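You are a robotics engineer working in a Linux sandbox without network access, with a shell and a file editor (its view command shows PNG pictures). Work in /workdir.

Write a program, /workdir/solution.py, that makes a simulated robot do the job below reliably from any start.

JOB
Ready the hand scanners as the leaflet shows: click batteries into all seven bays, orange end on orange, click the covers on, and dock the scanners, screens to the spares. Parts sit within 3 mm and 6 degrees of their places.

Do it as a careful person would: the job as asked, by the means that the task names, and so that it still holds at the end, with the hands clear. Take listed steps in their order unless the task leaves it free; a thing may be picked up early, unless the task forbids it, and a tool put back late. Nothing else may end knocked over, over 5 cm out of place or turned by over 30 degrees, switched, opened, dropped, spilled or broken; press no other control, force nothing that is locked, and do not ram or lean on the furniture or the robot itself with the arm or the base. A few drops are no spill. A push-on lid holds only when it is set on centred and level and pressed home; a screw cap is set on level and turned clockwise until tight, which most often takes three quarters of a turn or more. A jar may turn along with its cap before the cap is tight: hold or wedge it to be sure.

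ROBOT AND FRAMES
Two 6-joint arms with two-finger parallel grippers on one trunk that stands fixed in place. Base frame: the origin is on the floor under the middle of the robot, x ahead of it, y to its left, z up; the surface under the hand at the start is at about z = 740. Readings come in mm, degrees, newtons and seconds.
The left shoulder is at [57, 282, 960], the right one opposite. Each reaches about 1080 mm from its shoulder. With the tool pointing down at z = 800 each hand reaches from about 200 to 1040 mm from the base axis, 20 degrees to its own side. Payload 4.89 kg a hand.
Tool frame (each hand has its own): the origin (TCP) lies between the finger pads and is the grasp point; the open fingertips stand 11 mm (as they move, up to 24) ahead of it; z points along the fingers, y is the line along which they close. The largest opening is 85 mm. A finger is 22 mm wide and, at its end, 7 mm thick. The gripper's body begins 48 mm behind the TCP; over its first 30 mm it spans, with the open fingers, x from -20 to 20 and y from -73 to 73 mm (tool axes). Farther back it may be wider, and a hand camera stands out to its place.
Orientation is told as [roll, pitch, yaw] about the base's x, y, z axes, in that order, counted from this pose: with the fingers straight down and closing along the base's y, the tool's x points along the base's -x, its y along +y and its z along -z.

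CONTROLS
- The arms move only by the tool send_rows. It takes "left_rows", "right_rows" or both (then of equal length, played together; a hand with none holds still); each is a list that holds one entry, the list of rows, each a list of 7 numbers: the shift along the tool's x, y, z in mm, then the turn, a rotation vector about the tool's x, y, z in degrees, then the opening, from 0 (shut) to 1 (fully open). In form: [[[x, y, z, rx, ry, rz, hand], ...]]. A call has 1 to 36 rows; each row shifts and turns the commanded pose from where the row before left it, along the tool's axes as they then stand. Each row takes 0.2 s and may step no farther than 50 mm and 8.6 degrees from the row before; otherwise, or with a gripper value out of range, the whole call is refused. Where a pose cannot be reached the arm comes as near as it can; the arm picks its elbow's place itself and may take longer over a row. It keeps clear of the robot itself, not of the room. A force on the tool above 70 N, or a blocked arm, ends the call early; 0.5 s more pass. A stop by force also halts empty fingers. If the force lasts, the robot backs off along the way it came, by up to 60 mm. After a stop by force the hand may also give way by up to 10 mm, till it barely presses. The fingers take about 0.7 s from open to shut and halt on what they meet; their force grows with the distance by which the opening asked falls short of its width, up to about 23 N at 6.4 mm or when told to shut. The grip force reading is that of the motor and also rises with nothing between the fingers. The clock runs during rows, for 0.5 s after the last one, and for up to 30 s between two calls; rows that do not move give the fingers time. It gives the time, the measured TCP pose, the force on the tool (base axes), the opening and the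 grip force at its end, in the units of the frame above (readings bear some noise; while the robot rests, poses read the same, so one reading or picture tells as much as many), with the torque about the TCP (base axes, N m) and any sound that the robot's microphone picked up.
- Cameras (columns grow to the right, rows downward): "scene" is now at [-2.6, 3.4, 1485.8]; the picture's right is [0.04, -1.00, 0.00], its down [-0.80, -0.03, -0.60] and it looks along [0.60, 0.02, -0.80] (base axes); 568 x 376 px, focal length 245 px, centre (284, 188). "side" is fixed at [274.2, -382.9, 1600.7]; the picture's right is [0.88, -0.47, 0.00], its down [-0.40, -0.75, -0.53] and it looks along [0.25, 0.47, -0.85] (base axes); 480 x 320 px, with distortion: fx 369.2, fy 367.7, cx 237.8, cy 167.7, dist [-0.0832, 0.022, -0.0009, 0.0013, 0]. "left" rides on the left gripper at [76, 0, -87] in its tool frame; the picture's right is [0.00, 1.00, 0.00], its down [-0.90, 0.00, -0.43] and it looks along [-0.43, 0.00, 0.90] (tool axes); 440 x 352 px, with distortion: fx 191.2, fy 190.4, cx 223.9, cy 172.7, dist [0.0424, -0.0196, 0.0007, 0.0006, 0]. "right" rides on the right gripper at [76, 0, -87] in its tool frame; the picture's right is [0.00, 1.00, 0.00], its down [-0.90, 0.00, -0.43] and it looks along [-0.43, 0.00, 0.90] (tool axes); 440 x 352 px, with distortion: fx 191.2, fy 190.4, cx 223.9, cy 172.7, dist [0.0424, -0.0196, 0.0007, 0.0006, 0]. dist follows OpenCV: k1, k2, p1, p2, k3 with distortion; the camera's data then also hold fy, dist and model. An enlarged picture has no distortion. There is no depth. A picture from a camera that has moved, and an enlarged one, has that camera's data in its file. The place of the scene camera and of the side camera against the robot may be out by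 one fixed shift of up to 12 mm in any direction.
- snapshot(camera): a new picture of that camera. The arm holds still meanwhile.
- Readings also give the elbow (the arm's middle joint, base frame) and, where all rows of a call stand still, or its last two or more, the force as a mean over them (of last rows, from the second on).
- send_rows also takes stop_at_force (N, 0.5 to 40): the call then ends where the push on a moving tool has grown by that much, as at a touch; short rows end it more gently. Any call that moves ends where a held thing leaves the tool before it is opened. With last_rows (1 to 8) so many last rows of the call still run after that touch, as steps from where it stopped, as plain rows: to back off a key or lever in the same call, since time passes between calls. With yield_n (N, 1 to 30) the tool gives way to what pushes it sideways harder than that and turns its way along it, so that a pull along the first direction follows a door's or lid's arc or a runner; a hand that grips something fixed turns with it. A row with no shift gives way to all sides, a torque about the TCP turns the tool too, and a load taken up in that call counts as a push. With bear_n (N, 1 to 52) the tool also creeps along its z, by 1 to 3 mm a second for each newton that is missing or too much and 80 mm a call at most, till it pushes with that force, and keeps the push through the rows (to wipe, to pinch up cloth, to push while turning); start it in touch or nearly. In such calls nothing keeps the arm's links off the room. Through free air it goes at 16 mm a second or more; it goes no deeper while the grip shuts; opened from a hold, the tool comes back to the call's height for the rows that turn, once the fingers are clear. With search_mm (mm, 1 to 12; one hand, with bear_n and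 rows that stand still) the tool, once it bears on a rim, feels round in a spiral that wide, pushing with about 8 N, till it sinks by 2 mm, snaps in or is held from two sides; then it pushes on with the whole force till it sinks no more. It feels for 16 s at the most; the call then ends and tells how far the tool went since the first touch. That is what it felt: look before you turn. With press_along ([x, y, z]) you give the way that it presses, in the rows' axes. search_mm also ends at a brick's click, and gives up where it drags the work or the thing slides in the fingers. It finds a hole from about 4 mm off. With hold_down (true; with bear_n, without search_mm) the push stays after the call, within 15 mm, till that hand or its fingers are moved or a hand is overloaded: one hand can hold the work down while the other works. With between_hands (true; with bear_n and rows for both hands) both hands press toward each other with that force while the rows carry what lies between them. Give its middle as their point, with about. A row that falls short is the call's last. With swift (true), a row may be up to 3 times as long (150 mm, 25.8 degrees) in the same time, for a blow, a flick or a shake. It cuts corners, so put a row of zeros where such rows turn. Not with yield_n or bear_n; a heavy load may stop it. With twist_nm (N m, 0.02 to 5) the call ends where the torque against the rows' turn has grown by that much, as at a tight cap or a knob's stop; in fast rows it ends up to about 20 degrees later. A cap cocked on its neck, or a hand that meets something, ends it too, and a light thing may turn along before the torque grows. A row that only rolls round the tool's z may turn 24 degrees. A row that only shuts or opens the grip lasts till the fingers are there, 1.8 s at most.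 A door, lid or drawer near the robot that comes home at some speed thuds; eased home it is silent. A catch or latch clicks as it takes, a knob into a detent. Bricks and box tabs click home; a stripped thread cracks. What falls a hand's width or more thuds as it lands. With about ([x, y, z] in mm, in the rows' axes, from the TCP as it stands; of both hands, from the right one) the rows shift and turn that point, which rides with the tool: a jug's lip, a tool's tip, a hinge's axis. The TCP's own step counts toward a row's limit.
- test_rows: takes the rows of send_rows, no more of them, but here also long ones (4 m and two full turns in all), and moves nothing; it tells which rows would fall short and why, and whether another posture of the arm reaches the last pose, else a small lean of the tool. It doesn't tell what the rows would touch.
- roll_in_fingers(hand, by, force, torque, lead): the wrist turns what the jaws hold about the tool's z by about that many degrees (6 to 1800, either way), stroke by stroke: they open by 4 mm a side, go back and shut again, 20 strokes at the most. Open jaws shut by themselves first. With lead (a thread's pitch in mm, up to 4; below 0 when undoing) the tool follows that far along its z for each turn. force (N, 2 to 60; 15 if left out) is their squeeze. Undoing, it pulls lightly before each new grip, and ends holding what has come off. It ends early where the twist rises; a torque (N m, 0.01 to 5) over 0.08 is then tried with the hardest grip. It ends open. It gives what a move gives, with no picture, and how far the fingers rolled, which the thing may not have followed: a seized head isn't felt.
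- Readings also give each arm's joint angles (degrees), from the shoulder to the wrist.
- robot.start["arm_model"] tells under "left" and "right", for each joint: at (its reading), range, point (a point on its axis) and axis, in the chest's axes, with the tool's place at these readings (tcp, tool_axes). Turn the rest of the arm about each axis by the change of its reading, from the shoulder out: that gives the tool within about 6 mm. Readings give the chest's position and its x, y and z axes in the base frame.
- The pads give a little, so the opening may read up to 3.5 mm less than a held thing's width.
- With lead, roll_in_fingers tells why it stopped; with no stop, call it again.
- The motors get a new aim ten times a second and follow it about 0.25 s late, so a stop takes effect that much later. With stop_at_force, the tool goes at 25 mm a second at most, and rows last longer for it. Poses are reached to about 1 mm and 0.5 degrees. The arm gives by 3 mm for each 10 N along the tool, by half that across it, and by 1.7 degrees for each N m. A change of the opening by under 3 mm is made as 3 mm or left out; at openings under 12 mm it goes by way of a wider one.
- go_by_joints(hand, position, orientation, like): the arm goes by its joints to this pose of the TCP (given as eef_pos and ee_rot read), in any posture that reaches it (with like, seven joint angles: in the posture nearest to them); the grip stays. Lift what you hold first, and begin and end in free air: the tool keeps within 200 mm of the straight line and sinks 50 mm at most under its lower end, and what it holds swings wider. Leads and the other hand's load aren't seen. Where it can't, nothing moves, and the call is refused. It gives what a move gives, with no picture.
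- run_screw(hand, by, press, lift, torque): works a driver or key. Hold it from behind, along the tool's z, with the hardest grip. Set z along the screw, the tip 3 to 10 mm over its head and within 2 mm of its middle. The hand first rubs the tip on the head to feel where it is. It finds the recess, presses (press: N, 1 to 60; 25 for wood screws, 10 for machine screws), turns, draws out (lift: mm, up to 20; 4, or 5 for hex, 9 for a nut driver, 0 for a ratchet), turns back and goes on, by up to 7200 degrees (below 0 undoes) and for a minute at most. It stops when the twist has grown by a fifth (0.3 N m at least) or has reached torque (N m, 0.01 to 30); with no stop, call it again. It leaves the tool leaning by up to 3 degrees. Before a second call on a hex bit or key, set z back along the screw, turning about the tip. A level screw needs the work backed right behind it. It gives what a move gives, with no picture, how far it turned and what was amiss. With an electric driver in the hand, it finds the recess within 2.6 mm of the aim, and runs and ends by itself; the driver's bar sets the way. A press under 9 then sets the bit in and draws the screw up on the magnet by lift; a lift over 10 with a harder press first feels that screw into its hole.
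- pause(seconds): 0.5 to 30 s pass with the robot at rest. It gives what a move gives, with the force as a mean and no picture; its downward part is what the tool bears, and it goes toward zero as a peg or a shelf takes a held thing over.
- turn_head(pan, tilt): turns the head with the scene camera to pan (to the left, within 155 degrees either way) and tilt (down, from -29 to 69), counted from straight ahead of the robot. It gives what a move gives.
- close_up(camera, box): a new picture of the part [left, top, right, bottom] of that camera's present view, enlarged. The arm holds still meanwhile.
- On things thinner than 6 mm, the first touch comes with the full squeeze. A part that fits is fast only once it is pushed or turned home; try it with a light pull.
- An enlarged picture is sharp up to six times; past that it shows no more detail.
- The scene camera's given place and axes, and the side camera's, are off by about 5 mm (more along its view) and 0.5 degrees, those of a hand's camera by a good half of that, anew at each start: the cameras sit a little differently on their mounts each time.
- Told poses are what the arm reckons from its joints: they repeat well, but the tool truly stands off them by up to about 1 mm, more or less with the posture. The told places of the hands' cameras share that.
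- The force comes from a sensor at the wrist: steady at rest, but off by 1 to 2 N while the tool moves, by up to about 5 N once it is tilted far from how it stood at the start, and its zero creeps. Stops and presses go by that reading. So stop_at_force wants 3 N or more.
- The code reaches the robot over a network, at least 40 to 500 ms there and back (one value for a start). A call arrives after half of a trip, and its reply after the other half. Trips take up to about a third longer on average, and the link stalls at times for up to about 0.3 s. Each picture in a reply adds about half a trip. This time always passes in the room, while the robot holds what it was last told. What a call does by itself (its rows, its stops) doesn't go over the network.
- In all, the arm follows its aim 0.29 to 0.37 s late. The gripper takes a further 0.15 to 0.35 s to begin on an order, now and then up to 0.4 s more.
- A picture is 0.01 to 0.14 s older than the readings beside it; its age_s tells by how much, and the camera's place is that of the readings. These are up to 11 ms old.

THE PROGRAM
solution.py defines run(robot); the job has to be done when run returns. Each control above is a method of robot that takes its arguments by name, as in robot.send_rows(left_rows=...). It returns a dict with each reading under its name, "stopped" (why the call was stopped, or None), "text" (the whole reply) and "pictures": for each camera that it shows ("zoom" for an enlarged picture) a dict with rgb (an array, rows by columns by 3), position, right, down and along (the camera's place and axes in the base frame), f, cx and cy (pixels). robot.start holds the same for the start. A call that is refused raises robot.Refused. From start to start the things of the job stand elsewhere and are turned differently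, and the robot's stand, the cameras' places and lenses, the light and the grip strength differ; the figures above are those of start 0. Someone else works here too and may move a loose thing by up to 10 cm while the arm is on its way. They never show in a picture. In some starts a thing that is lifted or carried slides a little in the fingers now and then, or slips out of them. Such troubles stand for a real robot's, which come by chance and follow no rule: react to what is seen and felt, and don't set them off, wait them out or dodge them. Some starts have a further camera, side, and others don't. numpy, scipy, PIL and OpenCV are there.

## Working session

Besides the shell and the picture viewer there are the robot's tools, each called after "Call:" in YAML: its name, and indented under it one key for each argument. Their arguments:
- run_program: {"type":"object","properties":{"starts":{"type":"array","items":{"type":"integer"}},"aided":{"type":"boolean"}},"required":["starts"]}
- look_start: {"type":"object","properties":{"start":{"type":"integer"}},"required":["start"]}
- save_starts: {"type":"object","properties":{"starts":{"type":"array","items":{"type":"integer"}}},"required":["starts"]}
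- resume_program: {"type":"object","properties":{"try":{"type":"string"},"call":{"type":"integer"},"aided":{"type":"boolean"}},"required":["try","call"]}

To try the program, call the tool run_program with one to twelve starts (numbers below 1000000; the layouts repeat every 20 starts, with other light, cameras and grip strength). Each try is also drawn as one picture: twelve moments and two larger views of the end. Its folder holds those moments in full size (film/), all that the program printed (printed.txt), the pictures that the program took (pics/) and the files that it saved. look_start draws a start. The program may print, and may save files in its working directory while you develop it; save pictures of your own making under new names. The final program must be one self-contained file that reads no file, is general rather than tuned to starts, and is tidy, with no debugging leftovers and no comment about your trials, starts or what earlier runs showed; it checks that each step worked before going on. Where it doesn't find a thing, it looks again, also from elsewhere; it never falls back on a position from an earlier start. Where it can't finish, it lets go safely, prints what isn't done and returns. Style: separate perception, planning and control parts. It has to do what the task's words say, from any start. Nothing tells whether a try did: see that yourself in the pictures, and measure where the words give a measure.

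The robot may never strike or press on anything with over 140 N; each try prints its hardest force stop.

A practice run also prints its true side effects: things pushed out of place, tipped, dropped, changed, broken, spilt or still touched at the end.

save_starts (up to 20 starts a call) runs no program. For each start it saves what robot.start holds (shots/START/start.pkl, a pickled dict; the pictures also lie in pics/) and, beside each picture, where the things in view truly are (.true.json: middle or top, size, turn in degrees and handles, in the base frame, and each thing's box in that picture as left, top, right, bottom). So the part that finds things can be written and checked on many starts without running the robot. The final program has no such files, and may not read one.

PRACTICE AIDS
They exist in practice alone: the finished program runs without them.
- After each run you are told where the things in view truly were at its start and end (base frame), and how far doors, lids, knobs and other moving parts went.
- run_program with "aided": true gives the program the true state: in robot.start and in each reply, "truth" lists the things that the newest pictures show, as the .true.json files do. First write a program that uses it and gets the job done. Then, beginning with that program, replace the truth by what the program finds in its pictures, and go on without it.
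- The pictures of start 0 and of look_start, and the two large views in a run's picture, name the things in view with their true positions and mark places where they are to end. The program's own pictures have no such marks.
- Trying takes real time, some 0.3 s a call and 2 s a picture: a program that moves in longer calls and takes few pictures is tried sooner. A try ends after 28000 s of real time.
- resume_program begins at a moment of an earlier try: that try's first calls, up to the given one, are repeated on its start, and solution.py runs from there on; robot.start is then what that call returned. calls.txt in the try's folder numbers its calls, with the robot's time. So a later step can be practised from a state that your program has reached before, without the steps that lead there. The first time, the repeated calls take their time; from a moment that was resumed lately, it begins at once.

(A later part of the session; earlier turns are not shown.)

```bash
cd /workdir; cat src/a_head.py src/b_percept.py | tail -c +29501; cat src/c_scene.py
```

```text
* nearness ** 3 / 300
            lengths = 2 * ((sight[:, None] - kind.rims) * kind.rim_faces > 0).any(2) * nearness
            across, down = np.moveaxis(view.project(ahead) - view.project(rims), -1, 0)
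            directions = len(PAINTS) + np.round(np.arctan2(down, across) / np.pi * DIRECTIONS).astype(int) % DIRECTIONS
            for points, layers, weights, best in ((skin, shades, areas, np.where(shades == WHITE, 0.2, 1)),
                                                  (rims, directions, lengths, 0.5)):
                pixels = view.pixels(points)
                shown = np.linalg.norm(points - eye, axis=2) < depths[pixels] + 8 + tolerance
                total = total + (weights * shown * maps[(layers, *pixels)]).sum(1)
                most = most + (weights * np.maximum(shown, 0.3) * best).sum(1)
        return total, most

    def likely_middles(self, count):
        """Random points in space, mostly where all views show the kind's colours."""
        view, colours = self.views[1], np.setdiff1d(self.kind.shades, WHITE)
        pixels = self.random.random((60000, 2)) * view.image.shape[1::-1]
        points = view.beneath(pixels, TABLE + self.random.uniform(5, 25 + self.kind.size[1] / 2, len(pixels)))
        votes = sum(maps[colours].max(0)[view.pixels(points)] for view, maps in zip(self.views, self.maps[TOLERANCES[0]]))
        odds = np.exp(3 * np.float64(votes))
        return points[self.random.choice(len(points), count, p=odds / odds.sum())]


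def likeliest(kind, views, things):
    """The pose, turned any way, in which a part best matches the views, and that match as a share of a full one.

    Random poses are bred toward a good match, at first with much tolerance. Of the three broods
    the last begins away from the place that the others found.
    """
    def breed(shunned=math.inf, count=640):
        turns, middles = Rotation.from_quat(random.normal(size=(4 * count, 4))), likeness.likely_middles(4 * count)
        for step, tolerance in zip(np.geomspace(kind.size[1] / 5, 0.5, 28), np.repeat(TOLERANCES, 7)):
            scores = likeness.match(turns, middles, tolerance)[0]
            scores[np.linalg.norm(middles - shunned, axis=1) < 25 * (tolerance > 1)] = -math.inf
            parents = np.repeat(np.argsort(-scores)[:count // 8], 8)
            steps = random.normal(0, step, (count, 6)) * random.random((count, 1))
            flips = np.pi * np.eye(20, 3)[random.integers(20, size=count)]
            turns = turns[parents] * Rotation.from_rotvec(flips) * Rotation.from_rotvec(steps[:, 3:] * 3 / kind.size[[1, 0, 1]])
            middles = middles[parents] + steps[:, :3]
        totals, most = likeness.match(turns, middles, TOLERANCES[-1])
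        best = totals.argmax()
        pose = shift(*middles[best]) @ turn(*turns[best].as_rotvec(degrees=True)) @ shift(*-kind.middle)
        log('      bred', fmt(pose), round(totals[best]), round(totals[best] / most[best], 2))  #DBG
        BRED.append((totals[best], totals[best] / most[best], pose))  #DBG
        return totals[best], totals[best] / most[best], pose

    random = np.random.default_rng()
    likeness = Likeness(kind, views, things, random)
    best = max(breed(), breed(), key=lambda brood: brood[0])
    return max(best, breed(carry(best[2], kind.middle)), key=lambda brood: brood[0])[1:]
BRED = []  #DBG


# ======================================================================================
# Perception: what lies where
# ======================================================================================

# How far a guess may be out, as three shifts and three turns.
LEVEL = (5, 5, 0.4, 0.05, 0.05, 6)
IN_HAND = (3, 1, 4, 1, 4, 1)
FOREIGN_HEIGHT = 65.0
TELLING_SHADES = {CRADLE: [DARK], SCANNER: [GOLD], BATTERY: [BLUE, ORANGE], COVER: [DARK]}
LEAST_MATCH = {CRADLE: 0.4, SCANNER: 0.35, BATTERY: 0.55, COVER: 0.58}
TURNED_OVER = shift(z=COVER.size[2]) @ turn(x=180)


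class Part:
    """A part; one that has strayed may lie anywhere near its pose."""

    def __init__(self, kind, pose, strayed=False):
        self.kind, self.pose, self.strayed = kind, pose, strayed
        self.searched = False
        self.failed_grasps = []

    @property
    def middle(self):
        return carry(self.pose, self.kind.middle)

    @property
    def lies_flat(self):
        return self.pose[2, 2] > 0.995 and abs(self.pose[2, 3] - TABLE) < 4


class Seat:
    """A place on a host part, and whether a part of the kind has gone home in it."""

    def __init__(self, kind, host, offset):
        self.kind, self.host, self.offset = kind, host, offset
        self.filled = False

    @property
    def pose(self):
        return self.host.pose @ self.offset


class Scene:
    """Where the parts were last seen, and how far the job has come."""

    def __init__(self):
        self.cradle = Part(CRADLE, WORK_AREA, strayed=True)
        self.loose = []
        self.seats = [Seat(BATTERY, self.cradle, bay) for bay in SPARE_BAYS]
        self.seats += [Seat(SCANNER, self.cradle, dock @ UPRIGHT) for dock in DOCKS]
        self.first_view = self.last_view = None
        self.surroundings = self.foreign_gaps = None
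        self.spots = []

    def lying(self, kind):
        return [part for part in self.loose if part.kind is kind]

    def vacant(self, kind):
        return [seat for seat in self.seats if seat.kind is kind and not seat.filled]

    def strays(self, *kinds):
        return [part for part in [self.cradle] + self.loose if part.strayed and part.kind in kinds]

    def things(self, leave_out=lambda part: part.strayed):
        """The parts with what is on them; as a rule, those whose place is known."""
        parts = [part for part in [self.cradle] + self.loose if not leave_out(part)]
        docks = [Part(DOCK, self.cradle.pose @ dock) for dock in DOCKS if self.cradle in parts]
        return parts + docks + [seat for seat in self.seats if seat.filled and seat.host in parts]

    def obstacles(self, points, but=None):
        """How far the points lie beside each thing on the table, and the heights of the things' tops."""
        gaps, tops = [np.full(len(points), -math.inf)], [TABLE]
        if self.first_view:
            gaps.append(self.foreign_gaps[self.first_view.pixels(points * (1, 1, 0) + (0, 0, TABLE))])
            tops.append(TABLE + FOREIGN_HEIGHT)
        for thing in self.things(lambda part: part is but):
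            back = inverse(at_height(levelled(thing.pose), 0))
            corners, local = carry(back @ thing.pose, lattice(*thing.kind.box)), carry(back, points)
            gaps.append(np.maximum(local - corners.max(0), corners.min(0) - local)[:, :2].max(1))
            tops.append(corners[:, 2].max())
        return np.array(gaps), np.array(tops)[:, None]

    # ---- views of the whole table

    def begin(self, view):
        """Take stock of the parts, and of all else that stands on the table."""
        cradles = sightings(view, CRADLE)
        if not cradles:
            raise Trouble("the cradle is not to be seen")
        self.cradle.pose, self.cradle.strayed = cradles[0], False
        for kind in (SCANNER, BATTERY, COVER):
            poses = sightings(view, kind)
            for k in range(len(self.vacant(kind))):
                self.loose.append(Part(kind, poses[k]) if k < len(poses) else Part(kind, cradles[0], strayed=True))
            if kind is SCANNER:
                self.seats += [seat for part in self.loose
                               for seat in (Seat(BATTERY, part, SCANNER_BAY), Seat(COVER, part, COVER_SEAT))]
        self.first_view = self.last_view = view
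        self.surroundings = view.evidence(self.things()) > 0.9
        foreign = self.surroundings.any(0) & binary_fill_holes(view.shades() == WHITE)
        foreign = cv2.morphologyEx(np.uint8(foreign), cv2.MORPH_OPEN, np.ones((13, 13)))
        scale = np.linalg.norm(self.cradle.middle - view.pose[:3, 3]) / view.lens[0, 0]
        self.foreign_gaps = (distance_transform_edt(foreign == 0) - distance_transform_edt(foreign)) * scale

    def review(self, view):
        """Note which loose parts no longer lie as they did."""
        self.last_view = view
        for kind in (SCANNER, BATTERY, COVER):
            poses = sightings(view, kind) if self.lying(kind) else []
            for part in self.lying(kind):
                near = [pose for pose in poses if apart(pose, part.pose) < 22]
                part.strayed = part.strayed or not near or not part.lies_flat
                if not part.strayed:
                    part.pose, part.searched = near[0], False

    def correct(self, cradle):
        """Take the cradle's exact pose, and put the overviews right by it. Returns their camera's error."""
        view, error = self.last_view, np.eye(4)
        for rough in view.find(CRADLE, cradle, 35, any_turn=False)[:1]:
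            fit = view.fit(lambda eye: cradle_edges(eye, docks=DOCKS), rough, (10, 10, 15, 0.01, 0.01, 3), (4, 3, 2, 1.5, 1))
            error = cradle @ inverse(fit.pose) if fit.support > 0.6 else error
            log('   overview error', fmt(fit), fmt(cradle))  #DBG
        pixels = view.project([part.middle for part in self.loose])
        for overview in {self.first_view, view}:
            overview.pose = error @ overview.pose
        for part, place in zip(self.loose, view.beneath(pixels, np.array([part.middle[2] for part in self.loose]))):
            part.pose = shift(*place - part.middle) @ part.pose
        self.cradle.pose = cradle
        self.spots = [part.pose[:2, 3] for part in self.loose if not part.strayed]
        return error

    def hints(self, part):
        """Where to look for a stray: at new blots of its colours, at its last place, at older blots of its size."""
        def blots(mask, largest):
            mask = cv2.morphologyEx(np.uint8(mask), cv2.MORPH_OPEN, np.ones((2, 2)))
            _, _, stats, pixels = cv2.connectedComponentsWithStats(np.uint8(view.grown(mask, 4, WORK_AREA[:3, 3])))
            places = [place for place, area in zip(view.beneath(pixels, TABLE + 12), stats[:, cv2.CC_STAT_AREA])
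                      if 500 < area < largest * part.kind.size[:2].prod()
                      and np.linalg.norm(place - WORK_AREA[:3, 3]) < WORK_RADIUS]
            return sorted(places, key=lambda place: np.linalg.norm(place - part.middle))

        view, colours = self.last_view, TELLING_SHADES[part.kind]
        shown = (view.evidence(self.things())[colours] > 0.9).any(0)
        old = view.grown(self.surroundings[colours].any(0), 2, WORK_AREA[:3, 3]) > 0
        last = np.r_[part.middle[:2], TABLE + 20]
        hints = []
        for place in blots(shown & ~old, 6)[:3] + [last] + blots(shown, 2)[:4]:
            if all(np.linalg.norm(place - other) > 40 for other in hints):
                hints.append(place)
        return hints

    # ---- close views

    def recognise(self, part, views):
        """Take a stray's pose from close views, if they show it. Returns where it seems to be, if anywhere."""
        share, pose = likeliest(part.kind, views, self.things())
        if part.kind is COVER and wrong_side(views, pose):
            pose = pose @ TURNED_OVER
        found = Part(part.kind, pose)
        known = any(thing.kind is part.kind and np.linalg.norm(carry(thing.pose, part.kind.middle) - found.middle) < 12
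                    for thing in self.things())
        log('   recognised', part.kind.name, fmt(pose), np.round(found.middle, 1), round(share, 2), known)  #DBG
        if share > LEAST_MATCH[part.kind] and not known:
            part.pose = levelled(pose) if found.lies_flat or part is self.cradle else pose
            part.strayed, part.searched = False, True
        return found.middle if share > 0.1 and not known else None

    def host_edges(self, seat):
        """The model of the seat's host as it now is."""
        seats = [other for other in self.seats if other.host is seat.host]
        empty = [other.offset for other in seats if other.kind is BATTERY and not other.filled]
        filled = [other.offset for other in seats if other.kind is BATTERY and other.filled]
        docks = [other.offset @ inverse(UPRIGHT) for other in self.vacant(SCANNER) if seat.kind is SCANNER]

        def model(eye):
            rows = cradle_edges(eye, empty, docks) if seat.host is self.cradle else scanner_edges(eye, bool(empty))
            return rows + [row for bay in filled for row in placed(battery_edges, bay, eye)]
        return model

    def sight_host(self, view, seat):
        """Take the pose of the seat's host from a close view, in which the nearest bay serves as the landmark."""
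        host = seat.host
        host.pose = levelled(host.pose)
        bay = min((other for other in self.seats if other.host is host and other.kind is BATTERY),
                  key=lambda other: apart(other.pose, seat.pose))
        found = [] if seat.kind is SCANNER else view.find(BATTERY if bay.filled else BAY, bay.pose, 25, any_turn=False)
        around = self.host_edges(seat)
        fit = max((view.fit(lambda eye: placed(around, inverse(bay.offset), eye), guess, LEVEL, (4, 3, 2, 1, 0.7))
                   for guess in [bay.pose] + found), key=lambda fit: fit.count)
        log('   host', len(found), fmt(fit), 'was', fmt(bay.pose))  #DBG
        host.strayed = fit.support < 0.6 or fit.count < 25
        if host.strayed:
            raise Trouble(f"the {host.kind.name} is not where it was seen")
        host.pose = fit.pose @ inverse(bay.offset)


def wrong_side(views, cover):
    """Whether the views show a cover's hollow side where the pose has its top, or the other way round."""
    sights = [carry(inverse(cover), view.pose[:3, 3]) - COVER.middle for view in views]
    return sum((view.hollowness(cover) - 0.22) * (sight[2] / np.linalg.norm(sight)) ** 3
               for view, sight in zip(views, sights)) > 0


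def sightings(view, kind):
    """The poses of all that looks like a part of the kind lying flat on the table, the best first."""
    fits = [(rough, view.fit(kind.edges, rough, (2, 2, 0.1, 0.01, 0.01, 3), (4, 2, 1.5)))
            for rough in view.find(kind, WORK_AREA, WORK_RADIUS)]
    return [fit.pose if fit.support > 0.6 else rough for rough, fit in fits]


def sight(view, part):
    """The exact pose of a part that lies flat, from a close view of the place where it was last seen."""
    kind, guess = part.kind, levelled(part.pose)
    for rough in sorted(view.find(kind, guess, 25, any_turn=False), key=lambda pose: apart(pose, guess)) + [guess]:
        fit = max((view.fit(kind.edges, rough @ shift(x, y), LEVEL, (3, 2, 1, 0.7)) for x, y in product((0, -4, 4), repeat=2)),
                  key=lambda fit: fit.support)
        log('   sight', kind.name, fmt(fit), 'was', fmt(part.pose))  #DBG
        if fit.support > 0.7:
            return fit.pose
    raise Trouble(f"the {kind.name} is not where it was seen")


def sight_held(view, kind, tool, held):
    """The pose in the tool's frame of a part that may have moved in the fingers, or None.

    Of the poses that fit about equally well, the one that has moved least is taken.
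    """
    def merit(fit):
        return fit.support - np.abs(difference(tool, fit.pose)) @ (0.012, 0.05, 0.012, 0.03, 0.02, 0.03)

    def model(eye):
        return placed(kind.edges, held, eye)

    fits = [view.fit(model, tool @ shift(x, 0, z), IN_HAND, (2, 1, 0.7)) for x, z in product((0, -3, 3), (0, 4))]
    best = max(fits + [view.fit(model, tool, IN_HAND, (6, 4, 2, 1, 0.7))], key=merit)
    log('   held', fmt(Fit(inverse(tool) @ best.pose @ held, *best[1:])), 'moved', np.round(difference(tool, best.pose), 1).tolist())  #DBG
    return inverse(tool) @ best.pose @ held if best.support > 0.45 else None


def stands_docked(view, seat):
    """Whether a close view shows a scanner standing straight and deep in its dock."""
    view.blockers.append((seat.pose @ inverse(UPRIGHT), *DOCK.box))
    fit = view.fit(scanner_edges, seat.pose, (3, 3, 3, 3, 3, 3))
    off = difference(seat.pose, fit.pose)
    log('   docked', fmt(fit), np.round(off, 1).tolist())  #DBG
    return fit.support > 0.5 and np.abs(off[:3]).max() < 3.5 and np.abs(off[3:]).max() < 5
```

```bash
cd /workdir; cat src/d_plan.py
```

```text
# ======================================================================================
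# Planning: the arms' ways
# ======================================================================================

FREE_HEIGHT = TABLE + 94.0
CAMERA = np.array([76.0, 0.0, -87.0])
SIGHT_LINE = np.array([-0.43, 0.0, 0.903])
WRIST_BOXES = [((38, -24, -115), (100, 24, -72)), ((-60, -60, -330), (60, 60, -150))]


class Kinematics:
    """One arm's joints: where they put the tool, and whether they can follow a way."""

    def __init__(self, model, chest):
        self.moving = [k for k, (low, high) in enumerate(model["range"]) if high > low]
        self.rest = np.array(model["at"])[self.moving]
        self.limits = np.array(model["range"])[self.moving]
        self.points = carry(chest, model["point"])[self.moving]
        axes = np.array(model["axis"])[self.moving] @ chest[:3, :3].T
        self.axes = axes / np.linalg.norm(axes, axis=1, keepdims=True)
        self.cross = np.array([np.cross(np.eye(3), axis) for axis in self.axes])
        tool = shift(*model["tcp"])
        tool[:3, :3] = Rotation.from_matrix(np.transpose(model["tool_axes"])).as_matrix()
        self.tool = chest @ tool

    def forward(self, joints):
        """The tool's pose, and its shift and turn for a degree of each joint."""
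        pose, points, axes = np.eye(4), [], []
        for angle, point, axis, cross in zip(np.radians(joints - self.rest), self.points, self.axes, self.cross):
            points.append(pose[:3, :3] @ point + pose[:3, 3])
            axes.append(pose[:3, :3] @ axis)
            link = np.eye(4)
            link[:3, :3] += math.sin(angle) * cross + (1 - math.cos(angle)) * cross @ cross
            link[:3, 3] = point - link[:3, :3] @ point
            pose = pose @ link
        pose = pose @ self.tool
        shifts = np.radians(np.cross(axes, pose[:3, 3] - np.array(points)))
        return pose, np.hstack([shifts, axes]).T

    def solve(self, joints, goal):
        """The joints near the given ones that put the tool at the goal, or None."""
        for _ in range(25):
            pose, slopes = self.forward(joints)
            miss = (difference(pose, goal).reshape(2, 3) @ pose[:3, :3].T).ravel()
            if np.abs(miss).max() < 0.3:
                return joints
            step = np.linalg.solve(slopes.T @ slopes + 1e-3 * np.eye(len(joints)), slopes.T @ miss)
            joints = joints + step * min(1.0, 25 / np.abs(step).max())
        return None

    def room(self, joints):
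        """How far the joints are from their limits, and the elbow and the wrist from being straight."""
        spare = np.minimum(joints - self.limits[:, 0], self.limits[:, 1] - joints)
        return float(min(*spare, spare[2] - 10, joints[4] - 4))

    def strain(self, *poses):
        """A cost that grows near the limits of the joints: infinite if a pose is out of reach."""
        joints, least = self.rest, math.inf
        for pose in poses:
            joints = self.solve(joints, pose)
            if joints is None:
                return math.inf
            joints[-1] = wrap(joints[-1])
            least = min(least, self.room(joints))
        return 600 / least if least > 8 else math.inf

    def follows(self, joints, poses):
        for pose in poses:
            joints = self.solve(joints, pose)
            if joints is None or self.room(joints) < 1:
                return False
        return True


def sweeps(start, goal):
    """The ways from start to goal as lists of poses, the wrist's shorter way round first."""
    _, _, z, w = Rotation.from_matrix(start[:3, :3].T @ goal[:3, :3]).as_quat()
    roll = wrap(2 * math.degrees(math.atan2(z, w)))
    swing = difference(start, goal @ turn(z=-roll))
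    for angle in (roll, roll - math.copysign(360, roll)):
        count = math.ceil(max(math.hypot(angle, *swing[3:]) / 8.2, np.linalg.norm(swing[:3]) / 38, 1))
        yield [start @ nudge(swing * k / count) @ turn(z=angle * k / count) for k in range(1, count + 1)]


def lane(scene):
    """How far before the cradle's middle the hands turn and go sideways: short of the leaflet and of docked scanners."""
    return 10 if len(scene.vacant(SCANNER)) == len(DOCKS) else 130


def route(scene, arm, joints, start, goal, lowest):
    """Back to the lane, across with the wrist's turn and out again, nowhere under lowest(pose)."""
    def in_lane(pose):
        beyond = carry(inverse(scene.cradle.pose), pose[:3, 3])[1] + lane(scene)
        return shift(*-max(beyond, 0) * scene.cradle.pose[:3, 1]) @ pose if abs(pose[1, 3]) < 600 else pose

    for sweep in sweeps(in_lane(start), in_lane(goal)):
        poses = [start, *next(sweeps(start, in_lane(start))), *sweep, *next(sweeps(in_lane(goal), goal))]
        heights = maximum_filter1d([lowest(pose) for pose in poses], 3)
        poses = [at_height(pose, max(z, pose[2, 3])) for pose, z in zip(poses, heights)]
        if arm.follows(joints, poses[::3] + [goal]):
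            return poses
    raise Trouble("the arm has no way there")


def bulk(kind):
    """The box that holds a part; a scanner is carried with its cover on."""
    low, high = kind.box
    return low, high + (0, 0, COVER.size[2] * (kind is SCANNER))


def hand_points(opening, part=None, held=None):
    """Points all through a hand and the part in it, in the tool's frame."""
    points = [lattice(*box, 4) for box in gripper_boxes(opening) + WRIST_BOXES]
    return np.vstack(points + ([carry(held, lattice(*bulk(part.kind), 6))] if part else []))


def clear_height(scene, tool, points, but):
    """The height of the tool at which its points pass just over all that lies under them."""
    points = carry(tool, points)
    gaps, tops = scene.obstacles(points, but)
    floors = np.where(gaps < 8, tops, 0).max(0).clip(TABLE + 12)
    return tool[2, 3] + 9 + (floors - points[:, 2]).max()


def crowding(scene, tool, points, but):
    """A cost for a tool whose points come close to other things, or that leans out toward the leaflet."""
    points = carry(tool, points)
    gaps, tops = scene.obstacles(points, but)
    heights = points[:, 2] - tops
    gap = np.maximum(gaps[1:], 4 * heights[1:]).min()
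    camera, wrist = carry(tool, [CAMERA, (0, 0, -250)])[:, 0] - scene.cradle.pose[0, 3]
    return 25 * max(0.0, 4 - gap) + 100 * max(0.0, -heights[0].min()) + 2 * max(0.0, camera - 70, wrist - 200)


def tool_pose(x, y, z, yaw=0.0, pitch=0.0):
    return lying(x, y, z, yaw) @ turn(y=pitch) @ FINGERS_DOWN


def viewpoint(target, distance, yaw, pitch):
    """The tool's pose at which its camera looks at the target point from that distance."""
    tool = tool_pose(0, 0, 0, yaw, pitch)
    return shift(*(target - carry(tool, CAMERA + distance * SIGHT_LINE))) @ tool


def lookouts(scene, arm, place):
    """Three poses high over the table from which the camera sees the place from different sides."""
    for ahead, aside in ((55, 120), (-70, 0), (55, -120)):
        farthest = min(place[0], scene.cradle.pose[0, 3] + 5) + ahead
        poses = [tool_pose(max(farthest - back, 300), place[1] + aside, TABLE + 205) for back in range(0, 180, 30)]
        yield next((pose for pose in poses if arm.strain(pose) < math.inf), poses[-1])


def over_part(grasp):
    """Where the camera sees the whole part before the fingers go down to it."""
    return grasp @ shift(-18, 0, -64)


def over_seat(kind, tool):
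    """Where the camera sees both the seat and the part in the fingers: a dark cover's end against yellow."""
    if kind is SCANNER:
        return shift(z=DOCK_DEPTH + 20) @ tool
    return shift(z=26) @ tool @ shift(x=-62 if kind is COVER else -46)


# ======================================================================================
# Planning: grips and transfers
# ======================================================================================

FULL_OPENING = 85.0
FINGER_GAP = 3.0
WIDE_GAP = 9.0
TIP_HEIGHTS = {BATTERY: 5.5, COVER: 4.0, SCANNER: 4.0}
FACES = [turn(), turn(x=180), turn(x=90), turn(x=-90), turn(y=90), turn(y=-90)]

Hold = namedtuple("Hold", "side grip")
# twin: the turn in the seat of a part that fits either way round, or None if the part is only to
# be laid flat; holds: one, or two with the part's pose at the meeting of the hands.
Transfer = namedtuple("Transfer", "cost part seat twin holds meeting")


class Grip:
    """The tool's pose in a part's frame, the width between the fingers, and a cost for a poor grip."""

    def __init__(self, tool, width, cost=0.0):
        self.tool, self.width, self.cost = tool, width, cost


def face_grips(kind, face):
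    """The grips from above on a part that is turned by face: across or along, at its middle or to a side."""
    low, high = bulk(kind)
    width, length, height = np.abs(face[:3, :3]) @ (high - low)
    frame = shift(*(low + high) / 2) @ inverse(face) @ shift(z=max(TIP_HEIGHTS[kind], height - 30) - height / 2)
    for span, other, yaws in ((width, length, (90, -90)), (length, width, (0, 180))):
        for yaw, aside in product(yaws, (0, -6, 6) if other > 50 else (0,)):
            if span + 2 * WIDE_GAP < FULL_OPENING:
                tool = frame @ turn(z=yaw) @ shift(aside, 0, fingertip_lead(span)) @ FINGERS_DOWN
                yield Grip(tool, round(span, 1), 2 * abs(aside) + 50 * (span > other))


# A scanner is docked by its black end, with the camera on the side of the screen. The tool leans
# so that it reaches the docks and sees the whole scanner.
DOCKING_GRIP = Grip(shift(0, 63, 11) @ turn(x=90) @ turn(z=-90) @ turn(y=-20), 56.0)
SEATING_GRIPS = {BATTERY: list(face_grips(BATTERY, FACES[0])), COVER: list(face_grips(COVER, FACES[0])),
                 SCANNER: [DOCKING_GRIP]}
GRIPS = {kind: grips + [grip for face in FACES[kind is not SCANNER:] for grip in face_grips(kind, face)]
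         for kind, grips in SEATING_GRIPS.items()}


def upright_grips(part):
    """The grips with the fingers straight down, reaching more or less deep, on a part that leans."""
    low, high = bulk(part.kind)
    for axis, sign, depth in product(range(3), (1, -1), (3, -4)):
        span, across, up = (high - low)[axis], sign * np.eye(3)[axis], part.pose[2, :3]
        if span + 2 * WIDE_GAP < FULL_OPENING and abs(up[axis]) < 0.5 and np.abs(up).max() < 0.95:
            along = (across * (across @ up) - up) / math.sqrt(1 - up[axis] ** 2)
            tool = shift(*(low + high) / 2)
            tool[:3, :3] = np.column_stack([np.cross(across, along), across, along])
            yield Grip(tool @ shift(z=depth - fingertip_lead(span)), span, 20 - 4 * depth)


def alike(first, second):
    """Whether two grasps put the fingers in the same places."""
    step = inverse(first) @ second
    return np.linalg.norm(step[:3, 3]) < 5 and np.abs(np.diag(step)).min() > 0.96


def takings(scene, arms, part):
    """The cost of each hold by which the part can be taken from where it lies."""
    costs = {}
    for grip in [*GRIPS[part.kind], *upright_grips(part)]:
        grasp = part.pose @ grip.tool
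        if grasp[2, 2] < -0.6:
            cost = crowding(scene, grasp, hand_points(grip.width + 2 * FINGER_GAP), part)
            cost += grip.cost + 200 * (1 + grasp[2, 2]) + 200 * sum(alike(grasp, failed) for failed in part.failed_grasps)
            costs.update({Hold(side, grip): cost + arms[side].strain(grasp, over_part(grasp)) for side in SIDES})
    return {hold: cost for hold, cost in costs.items() if cost < math.inf}


def approach_opening(scene, part, grip):
    """The opening with which the fingers come down: wider, if there is room, for a part whose pose is less sure."""
    openings = [grip.width + 2 * gap for gap in ((WIDE_GAP - 1, 5.0) if part.searched else ()) + (FINGER_GAP,)]
    return min(openings, key=lambda opening: crowding(scene, part.pose @ grip.tool, hand_points(opening), part) - opening)


def puttings(arms, seat):
    """Each hold by which a part can be put into the seat, as (cost, hold, twin)."""
    twins = (turn(), turn(z=180)) if seat.kind is COVER else (turn(),)
    ways = [(arms[side].strain(tool, over_seat(seat.kind, tool)), Hold(side, grip), twin)
            for side, grip, twin in product(SIDES, SEATING_GRIPS[seat.kind], twins)
            for tool in [seat.pose @ twin @ grip.tool]]
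    return [way for way in ways if way[0] < math.inf]


@lru_cache(maxsize=None)
def clash(first, second):
    """Whether two hands with these grips on one part would touch each other."""
    points = np.vstack([hand_points(second.width + 2 * gap) for gap in (0, WIDE_GAP)])
    points = carry(inverse(first.tool) @ second.tool, points)
    boxes = gripper_boxes(first.width) + gripper_boxes(first.width + 2 * WIDE_GAP) + WRIST_BOXES
    return any(np.all((points + 4 > low) & (points - 4 < high), 1).any() for low, high in boxes)


def meeting(scene, arms, part, holds):
    """The cost and the part's pose for the easiest, lowest meeting of the hands before the cradle."""
    left, right = (hold.grip for hold in sorted(holds, key=lambda hold: hold.side))
    if clash(left, right):
        return math.inf, None
    across = right.tool[:3, 2] - left.tool[:3, 2]
    downward = right.tool[:3, 2] + left.tool[:3, 2] - 0.01 * (right.tool[:3, 0] + left.tool[:3, 0])
    facing = np.eye(4)
    facing[1, :3] = across / np.linalg.norm(across)
    facing[0, :3] = np.cross(downward, across) / np.linalg.norm(np.cross(downward, across))
    facing[2, :3] = np.cross(facing[0, :3], facing[1, :3])
    points = np.vstack([lattice(*bulk(part.kind), 6)] + [carry(grip.tool @ shift(z=-back), hand_points(grip.width))
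                                                         for grip in (left, right) for back in (0, 60)])
    options = []
    for (aside, before), (yaw, tip), roll in product(((100, 185), (-20, 185), (40, lane(scene) + 50)),
                                                     ((0, 0), (25, 10), (-25, -10)), (0, 35, -35)):
        pose = shift(*carry(scene.cradle.pose, (aside, -before, 0))) @ turn(z=yaw) @ turn(x=tip) @ turn(y=roll)
        pose = pose @ facing @ shift(*-part.kind.middle)
        pose = at_height(pose, clear_height(scene, pose, points, part) + 8)
        strain = sum(arms[side].strain(pose @ grip.tool, pose @ grip.tool @ shift(z=-90)) for side, grip in holds)
        options.append((strain + carry(pose, part.kind.middle)[2] - TABLE, pose))
    return min(options, key=lambda option: option[0])


def transfers(scene, arms, part, seats):
    """For each seat, the easiest way to bring the part there: at once, from hand to hand or by way of the table."""
    taking = takings(scene, arms, part)
    meet = lru_cache(maxsize=None)(lambda *holds: meeting(scene, arms, part, holds))
    for seat, putting in seats.items():
        relaying = [(1e5 if part.lies_flat else 450, hold, None) for hold in taking]
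        best = min((Transfer(taking[hold] + cost, part, seat, twin, [hold], None)
                    for cost, hold, twin in putting + relaying if hold in taking),
                   key=lambda way: way.cost, default=Transfer(math.inf, part, seat, None, [], None))
        pairs = [(taking[first] + cost + 200, (first, second), twin) for first in taking
                 for cost, second, twin in putting if first.side != second.side]
        for cost, holds, twin in sorted(pairs, key=lambda pair: pair[0]):
            if cost + 100 < best.cost and cost + meet(*holds)[0] < best.cost:
                best = Transfer(cost + meet(*holds)[0], part, seat, twin, holds, meet(*holds)[1])
        yield best._replace(cost=best.cost + apart(part.pose, seat.pose) / 20)


def next_transfer(scene, arms, kind, side):
    """What to bring where next, such that all seats get a part in reach.

    First comes a part that lies askew or, of the scanners, one beside the docks; then one that
    lies free, and one for the hand of that side.
    """
    def urgency(way):
        beside = kind is SCANNER and carry(inverse(scene.cradle.pose), way.part.middle)[1] > -100
        return way.part.lies_flat, not beside, way.cost > 150, way.holds[0].side != side, way.cost

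    seats = {seat: puttings(arms, seat) for seat in scene.vacant(kind)}
    table = [list(transfers(scene, arms, part, seats)) for part in scene.lying(kind) if not part.strayed]
    if not table:
        raise Trouble(f"a {kind.name} is not to be found")
    pairs = zip(*linear_sum_assignment([[min(way.cost, 1e6) for way in row] for row in table]))
    ways = [table[part][seat] for part, seat in pairs if table[part][seat].holds]
    if not ways:
        raise Trouble(f"no {kind.name} can be brought to its place")
    return min(ways, key=urgency)


def resting_place(scene, arm, tool, opening, part, held):
    """The tool's pose at which it sets the part down on a free spot of the table."""
    face = min(FACES, key=lambda face: (face @ inverse(held))[2, 2])
    rest = shift(z=TABLE - carry(face, lattice(*bulk(part.kind)))[:, 2].min()) @ face @ inverse(held)
    points = hand_points(opening, part, held)
    goals = [lying(*spot, 0, yaw) @ rest for spot in scene.spots for yaw in range(0, 360, 45)]
    return min(goals, key=lambda goal: 3 * crowding(scene, shift(z=1) @ goal, points, part) + arm.strain(goal)
               + np.linalg.norm(difference(tool, goal)) / 10)
```

```bash
cd /workdir; cat src/e_control.py; cat src/z_dbg.py src/x_late.py src/x_drop.py
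```

```text
# ======================================================================================
# Control: the hands
# ======================================================================================

PARKED = {"left": tool_pose(400, 640, 1020), "right": tool_pose(400, -640, 1020)}


class Link:
    """The robot, with its latest readings and the clicks that were heard."""

    def __init__(self, robot):
        self.robot = robot
        self.readings = dict(robot.start)
        self.clicks = 0

    def call(self, control, **arguments):
        try:
            reply = getattr(self.robot, control)(**arguments)
        except self.robot.Refused as refusal:
            raise Trouble(f"{control} was refused: {refusal}") from refusal
        self.readings.update(reply)
        self.clicks += any(word in str(reply.get("heard", "")) for word in ("snap", "click"))
        #DBG{
        CALLS[0] += 1
        extra = [l for l in reply['text'].split('\n') if l and not l.startswith(('left_', 'right_', 'time_s', 'chest', 'head ', 'truth'))]
        side = 'left' if 'left_rows' in arguments else 'right'
        if control == 'send_rows':
            r = reply
            log('%3d t%.0f' % (CALLS[0], r['time_s']), side[0], len(arguments[side + '_rows'][0]), {k: v for k, v in arguments.items() if 'rows' not in k and k != 'press_along'} or '', r[side + '_eef_pos'], r[side + '_ee_rot'], 'F', r[side + '_force'], 'w', r[side + '_grip_width'], r[side + '_gripper_force'], [e[:150] for e in extra if 'as much as was asked' not in e and 'joints allow' not in e] or '')
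        #DBG}
        return reply

    def close_up(self, camera, box):
        return self.call("close_up", camera=camera, box=[int(v) for v in box])["pictures"]["zoom"]


class Hand:
    """One arm with its gripper and camera. Moves start from the measured pose."""

    def __init__(self, link, side, scene):
        self.link, self.side, self.scene = link, side, scene
        start = link.robot.start
        chest = shift(*start["chest position"])
        chest[:3, :3] = Rotation.from_matrix(np.transpose(start["chest axes"])).as_matrix()
        self.arm = Kinematics(start["arm_model"][side], chest)
        self.mount = inverse(self.pose) @ told_pose(start["pictures"][side])
        self.whole_picture = start["pictures"][side]
        self.opening = FULL_OPENING
        self.part = self.grip = self.held = None

    def reading(self, name):
        return self.link.readings[f"{self.side}_{name}"]

    @property
    def pose(self):
        pose = shift(*self.reading("eef_pos"))
        pose[:3, :3] = Rotation.from_euler("xyz", self.reading("ee_rot"), degrees=True).as_matrix()
        return pose @ FINGERS_DOWN

    @property
    def width(self):
        return self.reading("grip_width")

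    def check_hold(self):
        """Note where the held part is, and whether it is still there."""
        if self.part:
            self.part.pose = self.pose @ self.held
            if self.width < self.grip.width - 5:
                name, self.part = self.part.kind.name, None
                raise Trouble(f"the {name} slipped out of the {self.side} hand")

    def send(self, poses, step=45.0, still=2, **options):
        """Go straight from pose to pose and stand still. Returns why it stopped early, if it did."""
        rows, at = [], self.pose
        for goal in poses:
            way = difference(at, goal)
            count = math.ceil(max(np.linalg.norm(way[:3]) / step, np.linalg.norm(way[3:]) / 8.4) - 1e-3)
            rows += [[*turn(*-way[3:] * k / count)[:3, :3] @ way[:3] / count, *way[3:] / count] for k in range(count)]
            at = goal
        rows = [[*map(float, row), self.opening / FULL_OPENING] for row in rows + [[0] * 6] * still]
        for first in range(0, len(rows), 36):
            stopped = self.link.call("send_rows", **{f"{self.side}_rows": [rows[first:first + 36]]}, **options)["stopped"]
            self.check_hold()
            if stopped:
                return stopped
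        return None

    def move(self, *poses, step=45.0):
        """Go through free air and check the arrival."""
        stopped = self.send(poses, step)
        miss = difference(self.pose, poses[-1])
        if stopped or np.linalg.norm(miss[:3]) > 14 or np.linalg.norm(miss[3:]) > 4:
            raise Trouble(f"the {self.side} hand did not get through: {stopped or 'out of reach'}")

    def travel(self, goal):
        """Go to the goal over the things on the table. A part is kept low, and stops short of a lower goal."""
        points = hand_points(max(self.width, self.opening), self.part, self.held)

        def lowest(pose):
            return max(clear_height(self.scene, pose, points, self.part), 0 if self.part else FREE_HEIGHT)

        joints = np.array(self.reading("joint angles"))[self.arm.moving]
        end = at_height(goal, max(goal[2, 3], lowest(goal))) if self.part else goal
        self.move(*route(self.scene, self.arm, joints, self.pose, goal, lowest), end)

    def park(self):
        if apart(self.pose, PARKED[self.side]) > 30:
            self.travel(PARKED[self.side])

    def settle(self, goal, tolerance):
        """Nudge the tool till it stands at the goal: its joints stick a little."""
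        for gain in (1.0, 0.6, 0.6, 0.6, 0.6):
            miss = difference(self.pose, goal)
            if max(np.abs((goal - self.pose)[:2, 3]).max(), abs(miss[5]), np.abs(miss[3:5]).max() / 2) < tolerance:
                return
            self.move(self.pose @ nudge(gain * miss))

    def feel(self, goal, step=4.0):
        """Go to the goal slowly and stop at a touch. Returns whether there was one."""
        return bool(self.send([goal], step, still=1, stop_at_force=5))

    def press(self, force):
        """Push straight down with the force."""
        down = (self.pose[:3, :3].T @ (0, 0, -1)).tolist()
        self.send([], still=12, bear_n=force, press_along=down)

    def take(self, part, grip):
        """Bring the open fingers round the part and shut them on it."""
        grasp = part.pose @ grip.tool
        before = grasp @ shift(z=-44)
        self.move(before)
        self.settle(before, 0.8)
        if self.feel(grasp, 5) and difference(self.pose, grasp)[2] > 2.5:
            part.failed_grasps.append(grasp)
            raise Trouble(f"something is in the way of the fingers at the {part.kind.name}")
        self.opening = 0.0
        self.send([], still=1)
        for _ in range(2):
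            if self.width > grip.width + 2:
                self.send([], still=3)
        if not grip.width - 4 < self.width <= grip.width + 2:
            part.failed_grasps.append(grasp)
            raise Trouble(f"the {self.side} hand missed the {part.kind.name}")
        self.part, self.grip, self.held = part, grip, inverse(grip.tool)

    def let_go(self, gap=FINGER_GAP + 1, back=45.0):
        """Open the fingers by the gap on either side and draw them back."""
        self.part, self.opening = None, float(min(max(self.opening, self.width + 2 * gap), FULL_OPENING))
        self.send([], still=1)
        if self.send([self.pose @ shift(z=-back)], 15):
            raise Trouble(f"the {self.side} hand is caught")

    def look(self, point, zoom):
        """An enlarged view of what lies round the point."""
        camera = self.pose @ self.mount
        size = np.array(self.whole_picture["rgb"].shape[1::-1])
        half = size / (2 * zoom)
        middle = np.clip(View(self.whole_picture, camera).project(point), half, size - half)
        picture = self.link.close_up(self.side, [*np.round(middle - half), *np.round(middle + half)])
        keep(self.side, picture, tool=self.pose, mount=self.mount, w=self.width, held=self.held if self.part else None)  #DBG
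        self.check_hold()
        return View(picture, camera, [(self.pose, *box) for box in gripper_boxes(self.width)])


# ======================================================================================
# Control: the job
# ======================================================================================

ATTEMPTS = 12
ZOOMS = {BATTERY: 2.0, COVER: 1.8, SCANNER: 1.5}
LINE_UP_HEIGHTS = {BATTERY: 7.0, COVER: 13.0, SCANNER: DOCK_DEPTH + 6}
PUSH_HEIGHTS = {BATTERY: 6.0, COVER: 7.0, SCANNER: DOCK_DEPTH - 6}
PUSHES = {BATTERY: (21, 27), COVER: (21, 27), SCANNER: (12, 20)}


class Job:
    def __init__(self, robot):
        self.link, self.scene = Link(robot), Scene()
        self.hands = {side: Hand(self.link, side, self.scene) for side in SIDES}
        self.arms = {side: hand.arm for side, hand in self.hands.items()}
        self.side = "right"
        self.pan = 0
        self.overview_error = np.eye(4)

    def work(self):
        self.attempt(self.take_stock)
        for side in SIDES:
            self.attempt(lambda: self.calibrate(side))
        self.assemble()

    def assemble(self):
        for kind in (BATTERY, COVER, SCANNER):
            while self.scene.vacant(kind):
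                self.attempt(lambda: self.bring(kind))
        self.attempt(self.clear_hands)

    def attempt(self, step):
        """Do the step; after trouble clear the hands, look at the table anew and try again."""
        for tried in range(ATTEMPTS):
            try:
                if tried and self.scene.first_view:
                    self.clear_hands()
                    self.scene.review(self.overview())
                return step()
            except Trouble as trouble:
                print(f"Trouble: {trouble}.")
                log('TROUBLE', trouble)  #DBG
        raise Trouble("too many troubles")

    # ---- getting about

    def use(self, side):
        """The hand of that side, with the other one out of its way."""
        self.side = side
        self.hands["left" if side == "right" else "right"].park()
        return self.hands[side]

    def clear_hands(self):
        """Lay down what is held, draw the hands back and park them."""
        for hand in sorted(self.hands.values(), key=lambda hand: hand.part is not None):
            if hand.part:
                self.lay_down(hand)
            if apart(hand.pose, PARKED[hand.side]) > 30:
                hand.let_go()
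                hand.park()

    def lay_down(self, hand):
        opening = hand.width + 2 * FINGER_GAP
        goal = resting_place(self.scene, hand.arm, hand.pose, opening, hand.part, hand.held)
        hand.travel(goal)
        hand.feel(shift(z=-5) @ goal)

    # ---- looking

    def overview(self):
        """The whole table as the head's camera sees it, pieced together from enlarged pictures."""
        self.link.call("turn_head", pan=self.pan, tilt=51)
        height, width = self.link.robot.start["pictures"]["scene"]["rgb"].shape[:2]
        across, down = width // 4, height // 4
        tiles = [[self.link.close_up("scene", (left, top, left + across, top + down))
                  for left in range(across // 2, 3 * across, across)] for top in (down, 2 * down)]
        picture = dict(tiles[0][0], rgb=np.vstack([np.hstack([tile["rgb"] for tile in row]) for row in tiles]))
        keep('survey', picture, error=self.overview_error)  #DBG
        return View(picture, self.overview_error @ told_pose(picture))

    def take_stock(self):
        for hand in self.hands.values():
            hand.park()
        try:
            self.scene.begin(self.overview())
        except Trouble:
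            self.pan = -25 if self.pan > 0 else self.pan + 25
            raise
        log('SURVEY', fmt(self.scene.cradle.pose), *['\n   ' + p.kind.name + fmt(p.pose) for p in self.scene.loose])  #DBG

    def calibrate(self, side):
        """Find how the hand's camera sits on its mount, from views of the cradle's empty bays."""
        for part in self.scene.strays(CRADLE):
            self.search(part)
        hand, cradle = self.use(side), self.scene.cradle.pose
        target, views = carry(cradle, (0, -38, 16)), []
        for distance, yaw, pitch in ((180, 75, 10), (235, 0, 0), (180, 0, 20), (180, -75, 10)):
            goal = viewpoint(target, distance, yaw, pitch)
            if hand.arm.strain(goal) < math.inf:
                hand.travel(goal)
                views.append(hand.look(target, 1.4))
        self.scene.cradle.strayed = True
        error, cradle = calibrate(views, cradle)
        self.scene.cradle.strayed = False
        hand.mount = hand.mount @ error
        self.overview_error = self.scene.correct(cradle) @ self.overview_error

    def search(self, part):
        """Look for a stray at each place where it may be; where it half shows, look once more right there."""
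        for place in self.scene.hints(part):
            seeming = self.scene.recognise(part, self.look_round(place, part.kind))
            if part.strayed and seeming is not None and np.linalg.norm(seeming - place) > 30:
                self.scene.recognise(part, self.look_round(seeming, part.kind))
            if not part.strayed:
                return

    def look_round(self, place, kind):
        """Views of the place from three sides, wide enough for a part of the kind."""
        log('SEARCH', kind.name, np.round(place))  #DBG
        hand, views = self.use("left" if place[1] > 0 else "right"), []
        hand.opening = FULL_OPENING
        for goal in lookouts(self.scene, hand.arm, place):
            hand.travel(goal)
            views.append(hand.look(place, 600 / (160 + kind.size.max())))
        keep('search', {}, kind=kind.name, things=[(t.kind.name, t.pose) for t in self.scene.things()], truth=self.link.readings.get('truth'))  #DBG
        return views

    # ---- handling

    def bring(self, kind):
        """Bring one part of the kind to its place. One that stays lost has to wait: it may lie under another."""
        for part in self.scene.strays(CRADLE, SCANNER, kind):
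            self.search(part)
        way = next_transfer(self.scene, self.arms, kind, self.side)
        log('PICK', kind.name, fmt(way.part.pose), round(way.cost), [(h.side, fmt(h.grip.tool)) for h in way.holds])  #DBG
        hand = self.pick(way.part, way.holds[0])
        if way.twin is None:
            raise Trouble(f"the {kind.name} has to be laid down and taken anew")
        if way.meeting is not None:
            hand = self.hand_over(hand, way.holds[1], way.meeting)
        self.place(hand, way.seat, way.twin)

    def pick(self, part, hold):
        """Look at the part from close by, take it and lift it."""
        hand, grip = self.use(hold.side), hold.grip
        hand.opening = approach_opening(self.scene, part, grip)
        hand.travel(over_part(part.pose @ grip.tool))
        part.strayed = True
        if not part.searched:
            part.pose = sight(hand.look(part.middle, ZOOMS[part.kind]), part)
        hand.take(part, grip)
        hand.move(shift(z=20) @ hand.pose, step=10)
        return hand

    def hand_over(self, giver, hold, place):
        """Pass the part to the other hand, which takes it by another face."""
        taker, part = self.hands[hold.side], giver.part
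        log('OFFER', fmt(place))  #DBG
        giver.travel(place @ inverse(giver.held))
        taker.opening = hold.grip.width + 2 * WIDE_GAP
        taker.travel(part.pose @ hold.grip.tool @ shift(z=-90))
        held = sight_held(giver.look(part.middle, ZOOMS[part.kind]), part.kind, giver.pose, giver.held)
        giver.held = giver.held if held is None else held
        giver.check_hold()
        taker.take(part, hold.grip)
        giver.let_go(WIDE_GAP, 70)
        self.use(hold.side)
        return taker

    def place(self, hand, seat, twin):
        """Bring the held part over its seat, look at both, push it home and let go."""
        part, kind = hand.part, seat.kind
        log('PLACE', fmt(seat.pose))  #DBG
        for aside in (0, 8, -8):
            hand.travel(over_seat(kind, seat.pose @ twin @ inverse(hand.held)) @ shift(y=aside))
            view = hand.look((part.middle + carry(seat.pose, kind.middle)) / 2, ZOOMS[kind])
            held = sight_held(view, kind, hand.pose, hand.held)
            if held is None:
                raise Trouble(f"the {kind.name} sits askew in the fingers")
            hand.held = held
            view.blockers.append((hand.pose @ held, kind.box[0] - 1, kind.box[1] + 1))
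            self.scene.sight_host(view, seat)
            if self.push_home(hand, seat.pose @ twin):
                hand.let_go()
                if kind is SCANNER and not stands_docked(hand.look(part.middle, ZOOMS[kind]), seat):
                    raise Trouble("the scanner does not stand in its dock")
                seat.filled, part.pose, part.strayed = True, seat.pose, False
                self.scene.loose.remove(part)
                return
            hand.send([shift(z=25) @ hand.pose], 8)
        raise Trouble(f"the {kind.name} does not go home")

    def push_home(self, hand, seat):
        """Line the held part up over its seat, lower it and push.

        Returns whether it went home: a battery or a cover clicks, a scanner reaches the dock's floor.
        """
        def height():
            return hand.part.pose[2, 3] - seat[2, 3]

        kind, clicks = hand.part.kind, self.link.clicks
        above = shift(z=LINE_UP_HEIGHTS[kind]) @ seat @ inverse(hand.held)
        hand.move(at_height(above, hand.pose[2, 3]), above, step=20)
        hand.settle(above, 0.35)
        log('   lined', np.round(difference(seat, hand.pose @ hand.held), 2).tolist())  #DBG
        hand.feel(shift(z=-LINE_UP_HEIGHTS[kind] - 3) @ hand.pose, 3)
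        log('   touch', np.round(difference(seat, hand.pose @ hand.held), 2).tolist())  #DBG
        for force in PUSHES[kind] if height() < PUSH_HEIGHTS[kind] else ():
            hand.press(force)
            log('   pressed', np.round(difference(seat, hand.pose @ hand.held), 2).tolist())  #DBG
            if height() < 3.5 if kind is SCANNER else self.link.clicks > clicks:
                return True
        return False

    def give_up(self):
        """Let go safely and tell what is left to do."""
        for _ in range(3):
            try:
                self.clear_hands()
                break
            except Trouble as trouble:
                print(f"Trouble: {trouble}.")
        done = [sum(seat.filled for seat in self.scene.seats if seat.kind is kind) for kind in (BATTERY, COVER, SCANNER)]
        print("Not done: {} batteries to click in, {} covers to click on, {} scanners to dock.".format(*np.subtract((7, 3, 3), done)))


def run(robot):
    job = Job(robot)
    try:
        job.work()
    except Trouble:
        job.give_up()


# ---- practice only: checkpoints
import os
_NAMES = {id(v): k for k, v in list(globals().items()) if isinstance(v, (type, Kind)) and k[0] != '_' and k not in ('Rotation', 'product')}
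class _P(pickle.Pickler):
    def persistent_id(self, o):
        if o is self.robot: return 'robot'
        if isinstance(o, (type, Kind)): return _NAMES.get(id(o))
class _U(pickle.Unpickler):
    def persistent_load(self, k): return self.robot if k == 'robot' else globals()[k]
class _Robot:
    def __init__(self, robot, start): self._r, self.start = robot, start
    def __getattr__(self, k): return getattr(self._r, k)
View.__getstate__ = lambda s: dict(s.__dict__, image=cv2.imencode('.png', s.image.astype(np.uint8))[1])
View.__setstate__ = lambda s, d: s.__dict__.update(d, image=cv2.imdecode(d['image'], 1).astype(np.float32))
_attempt = Job.attempt
def attempt(self, step, **kw):
    sc = self.scene
    if sc.first_view and len(sc.loose) in (13, 6, 3) and os.path.exists('/workdir/CHECK'):
        p = _P(open('%03d.ckpt' % CALLS[0], 'wb')); p.robot = self.link.robot
        p.dump((self, dict(self.link.robot.start)))
    return _attempt(self, step, **kw)
Job.attempt = attempt
_run = run
def restore(robot, path):
    u = _U(open(path, 'rb')); u.robot = robot
    job, start = u.load(); job.link.robot = _Robot(robot, start); job.link.readings.update(robot.start)
    CALLS[0] = int(os.path.basename(path)[:3])
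    return job
def run(robot):
    if robot.start['time_s'] < 1: return _run(robot)
    job = restore(robot, open('/workdir/RESUME').read().strip())
    try:
        if 'practice' in globals(): practice(job)
        else: job.assemble()
    except Trouble as t: print('Not done', t)

# ---- practice only: let go of parts just over their seats, to try the recovery
LATE = dict(battery=[3, 0.3], cover=[4, 0.6], scanner=[3, 0.55])
_rng = np.random.default_rng()
_push = Job.push_home
def push_home(self, hand, seat):
    kind = hand.part.kind; d = LATE[kind.name]
    if d[0] and _rng.random() < d[1]:
        d[0] -= 1
        above = shift(z=LINE_UP_HEIGHTS[kind]) @ seat @ inverse(hand.held)
        way = difference(hand.pose, at_height(above, hand.pose[2, 3])); f = _rng.choice([1, 1, 0.95, 0.9, 0.8, 0.6, 0.3])
        goal = hand.pose @ nudge(way * f)
        if f == 1 and _rng.random() < 0.6: hand.move(goal, above, step=20)
        else: hand.move(shift(*_rng.normal(0, 5 * (1 - f) * (4 if kind is SCANNER else 1), 2)) @ goal, step=20)
        log('DROP', kind.name, f, np.round(difference(seat, hand.pose @ hand.held), 1).tolist())
        hand.part = None; hand.opening = hand.width + 9; hand.send([], still=3)
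        raise Trouble('drop')
    return _push(self, hand, seat)
Job.push_home = push_home
_rec = Scene.recognise
def recognise(self, part, views):
    r = _rec(self, part, views)
    for t in JOB[0].link.readings.get('truth') or []:
        if part.kind.name in t['name'].split()[-1] and r is not None:
            m = np.array(t.get('middle') or t.get('centre') or t.get('center'))
            if np.linalg.norm(m - r) < 40: log('   truth', np.round(m - r, 1), {k: v for k, v in t.items() if k not in ('name', 'size', 'box', 'boxes', 'handles')})
    return r
Scene.recognise = recognise
JOB = [None]
_work = Job.work
def work(self): JOB[0] = self; return _work(self)
Job.work = work

# ---- practice only: let go of parts on purpose, to try the recovery
DROPS = dict(battery=[2, 0.1], cover=[3, 0.3], scanner=[3, 0.22])
_rng = [None]
_call = Link.call
_init = Job.__init__
def __init__(self, robot):
    _init(self, robot); self.link.job = self
    _rng[0] = np.random.default_rng(int(abs(robot.start['left_eef_pos'][0] * 1e3 + robot.start['pictures']['scene']['rgb'].sum()) % 1e6))
Job.__init__ = __init__
def call(self, control, **a):
    if control == 'send_rows' and len(a) == 1:
        side = list(a)[0][:-5]; hand = self.job.hands[side]; rows = a[side + '_rows'][0]
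        if hand.part and len(rows) > 4 and not all(h.part for h in self.job.hands.values()):
            d = DROPS[hand.part.kind.name]
            if d[0] and _rng[0].random() < d[1] * min(2, len(rows) / 8):
                d[0] -= 1; k = int(_rng[0].integers(0, len(rows) - 3)); op = min(1.0, (hand.width + 9) / 85)
                log('DROP', hand.part.kind.name, k, len(rows))
                _call(self, control, **{side + '_rows': [rows[:k] + [r[:6] + [op] for r in rows[k:k + 4]] + [[0] * 6 + [op]] * 2]})
                up = (hand.pose[:3, :3].T @ (0, 0, 30)).tolist() + [0, 0, 0, op]
                _call(self, control, **{side + '_rows': [[up]]})
                hand.opening = hand.width; name, hand.part.pose = hand.part.kind.name, shift(z=-30) @ hand.pose @ hand.held; hand.part = None
                raise Trouble('drop')
    return _call(self, control, **a)
Link.call = call
_rec = Scene.recognise
def recognise(self, part, views):
    r = _rec(self, part, views)
    for t in JOB[0].link.readings.get('truth') or []:
        if part.kind.name in t['name'].split()[-1] and r is not None:
            m = np.array(t.get('middle') or t.get('centre') or t.get('center'))
            if np.linalg.norm(m - r) < 40: log('   truth', np.round(m - r, 1), {k: v for k, v in t.items() if k not in ('name', 'size', 'box', 'boxes', 'handles')})
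    return r
Scene.recognise = recognise
JOB = [None]
_work = Job.work
def work(self): JOB[0] = self; return _work(self)
Job.work = work
```

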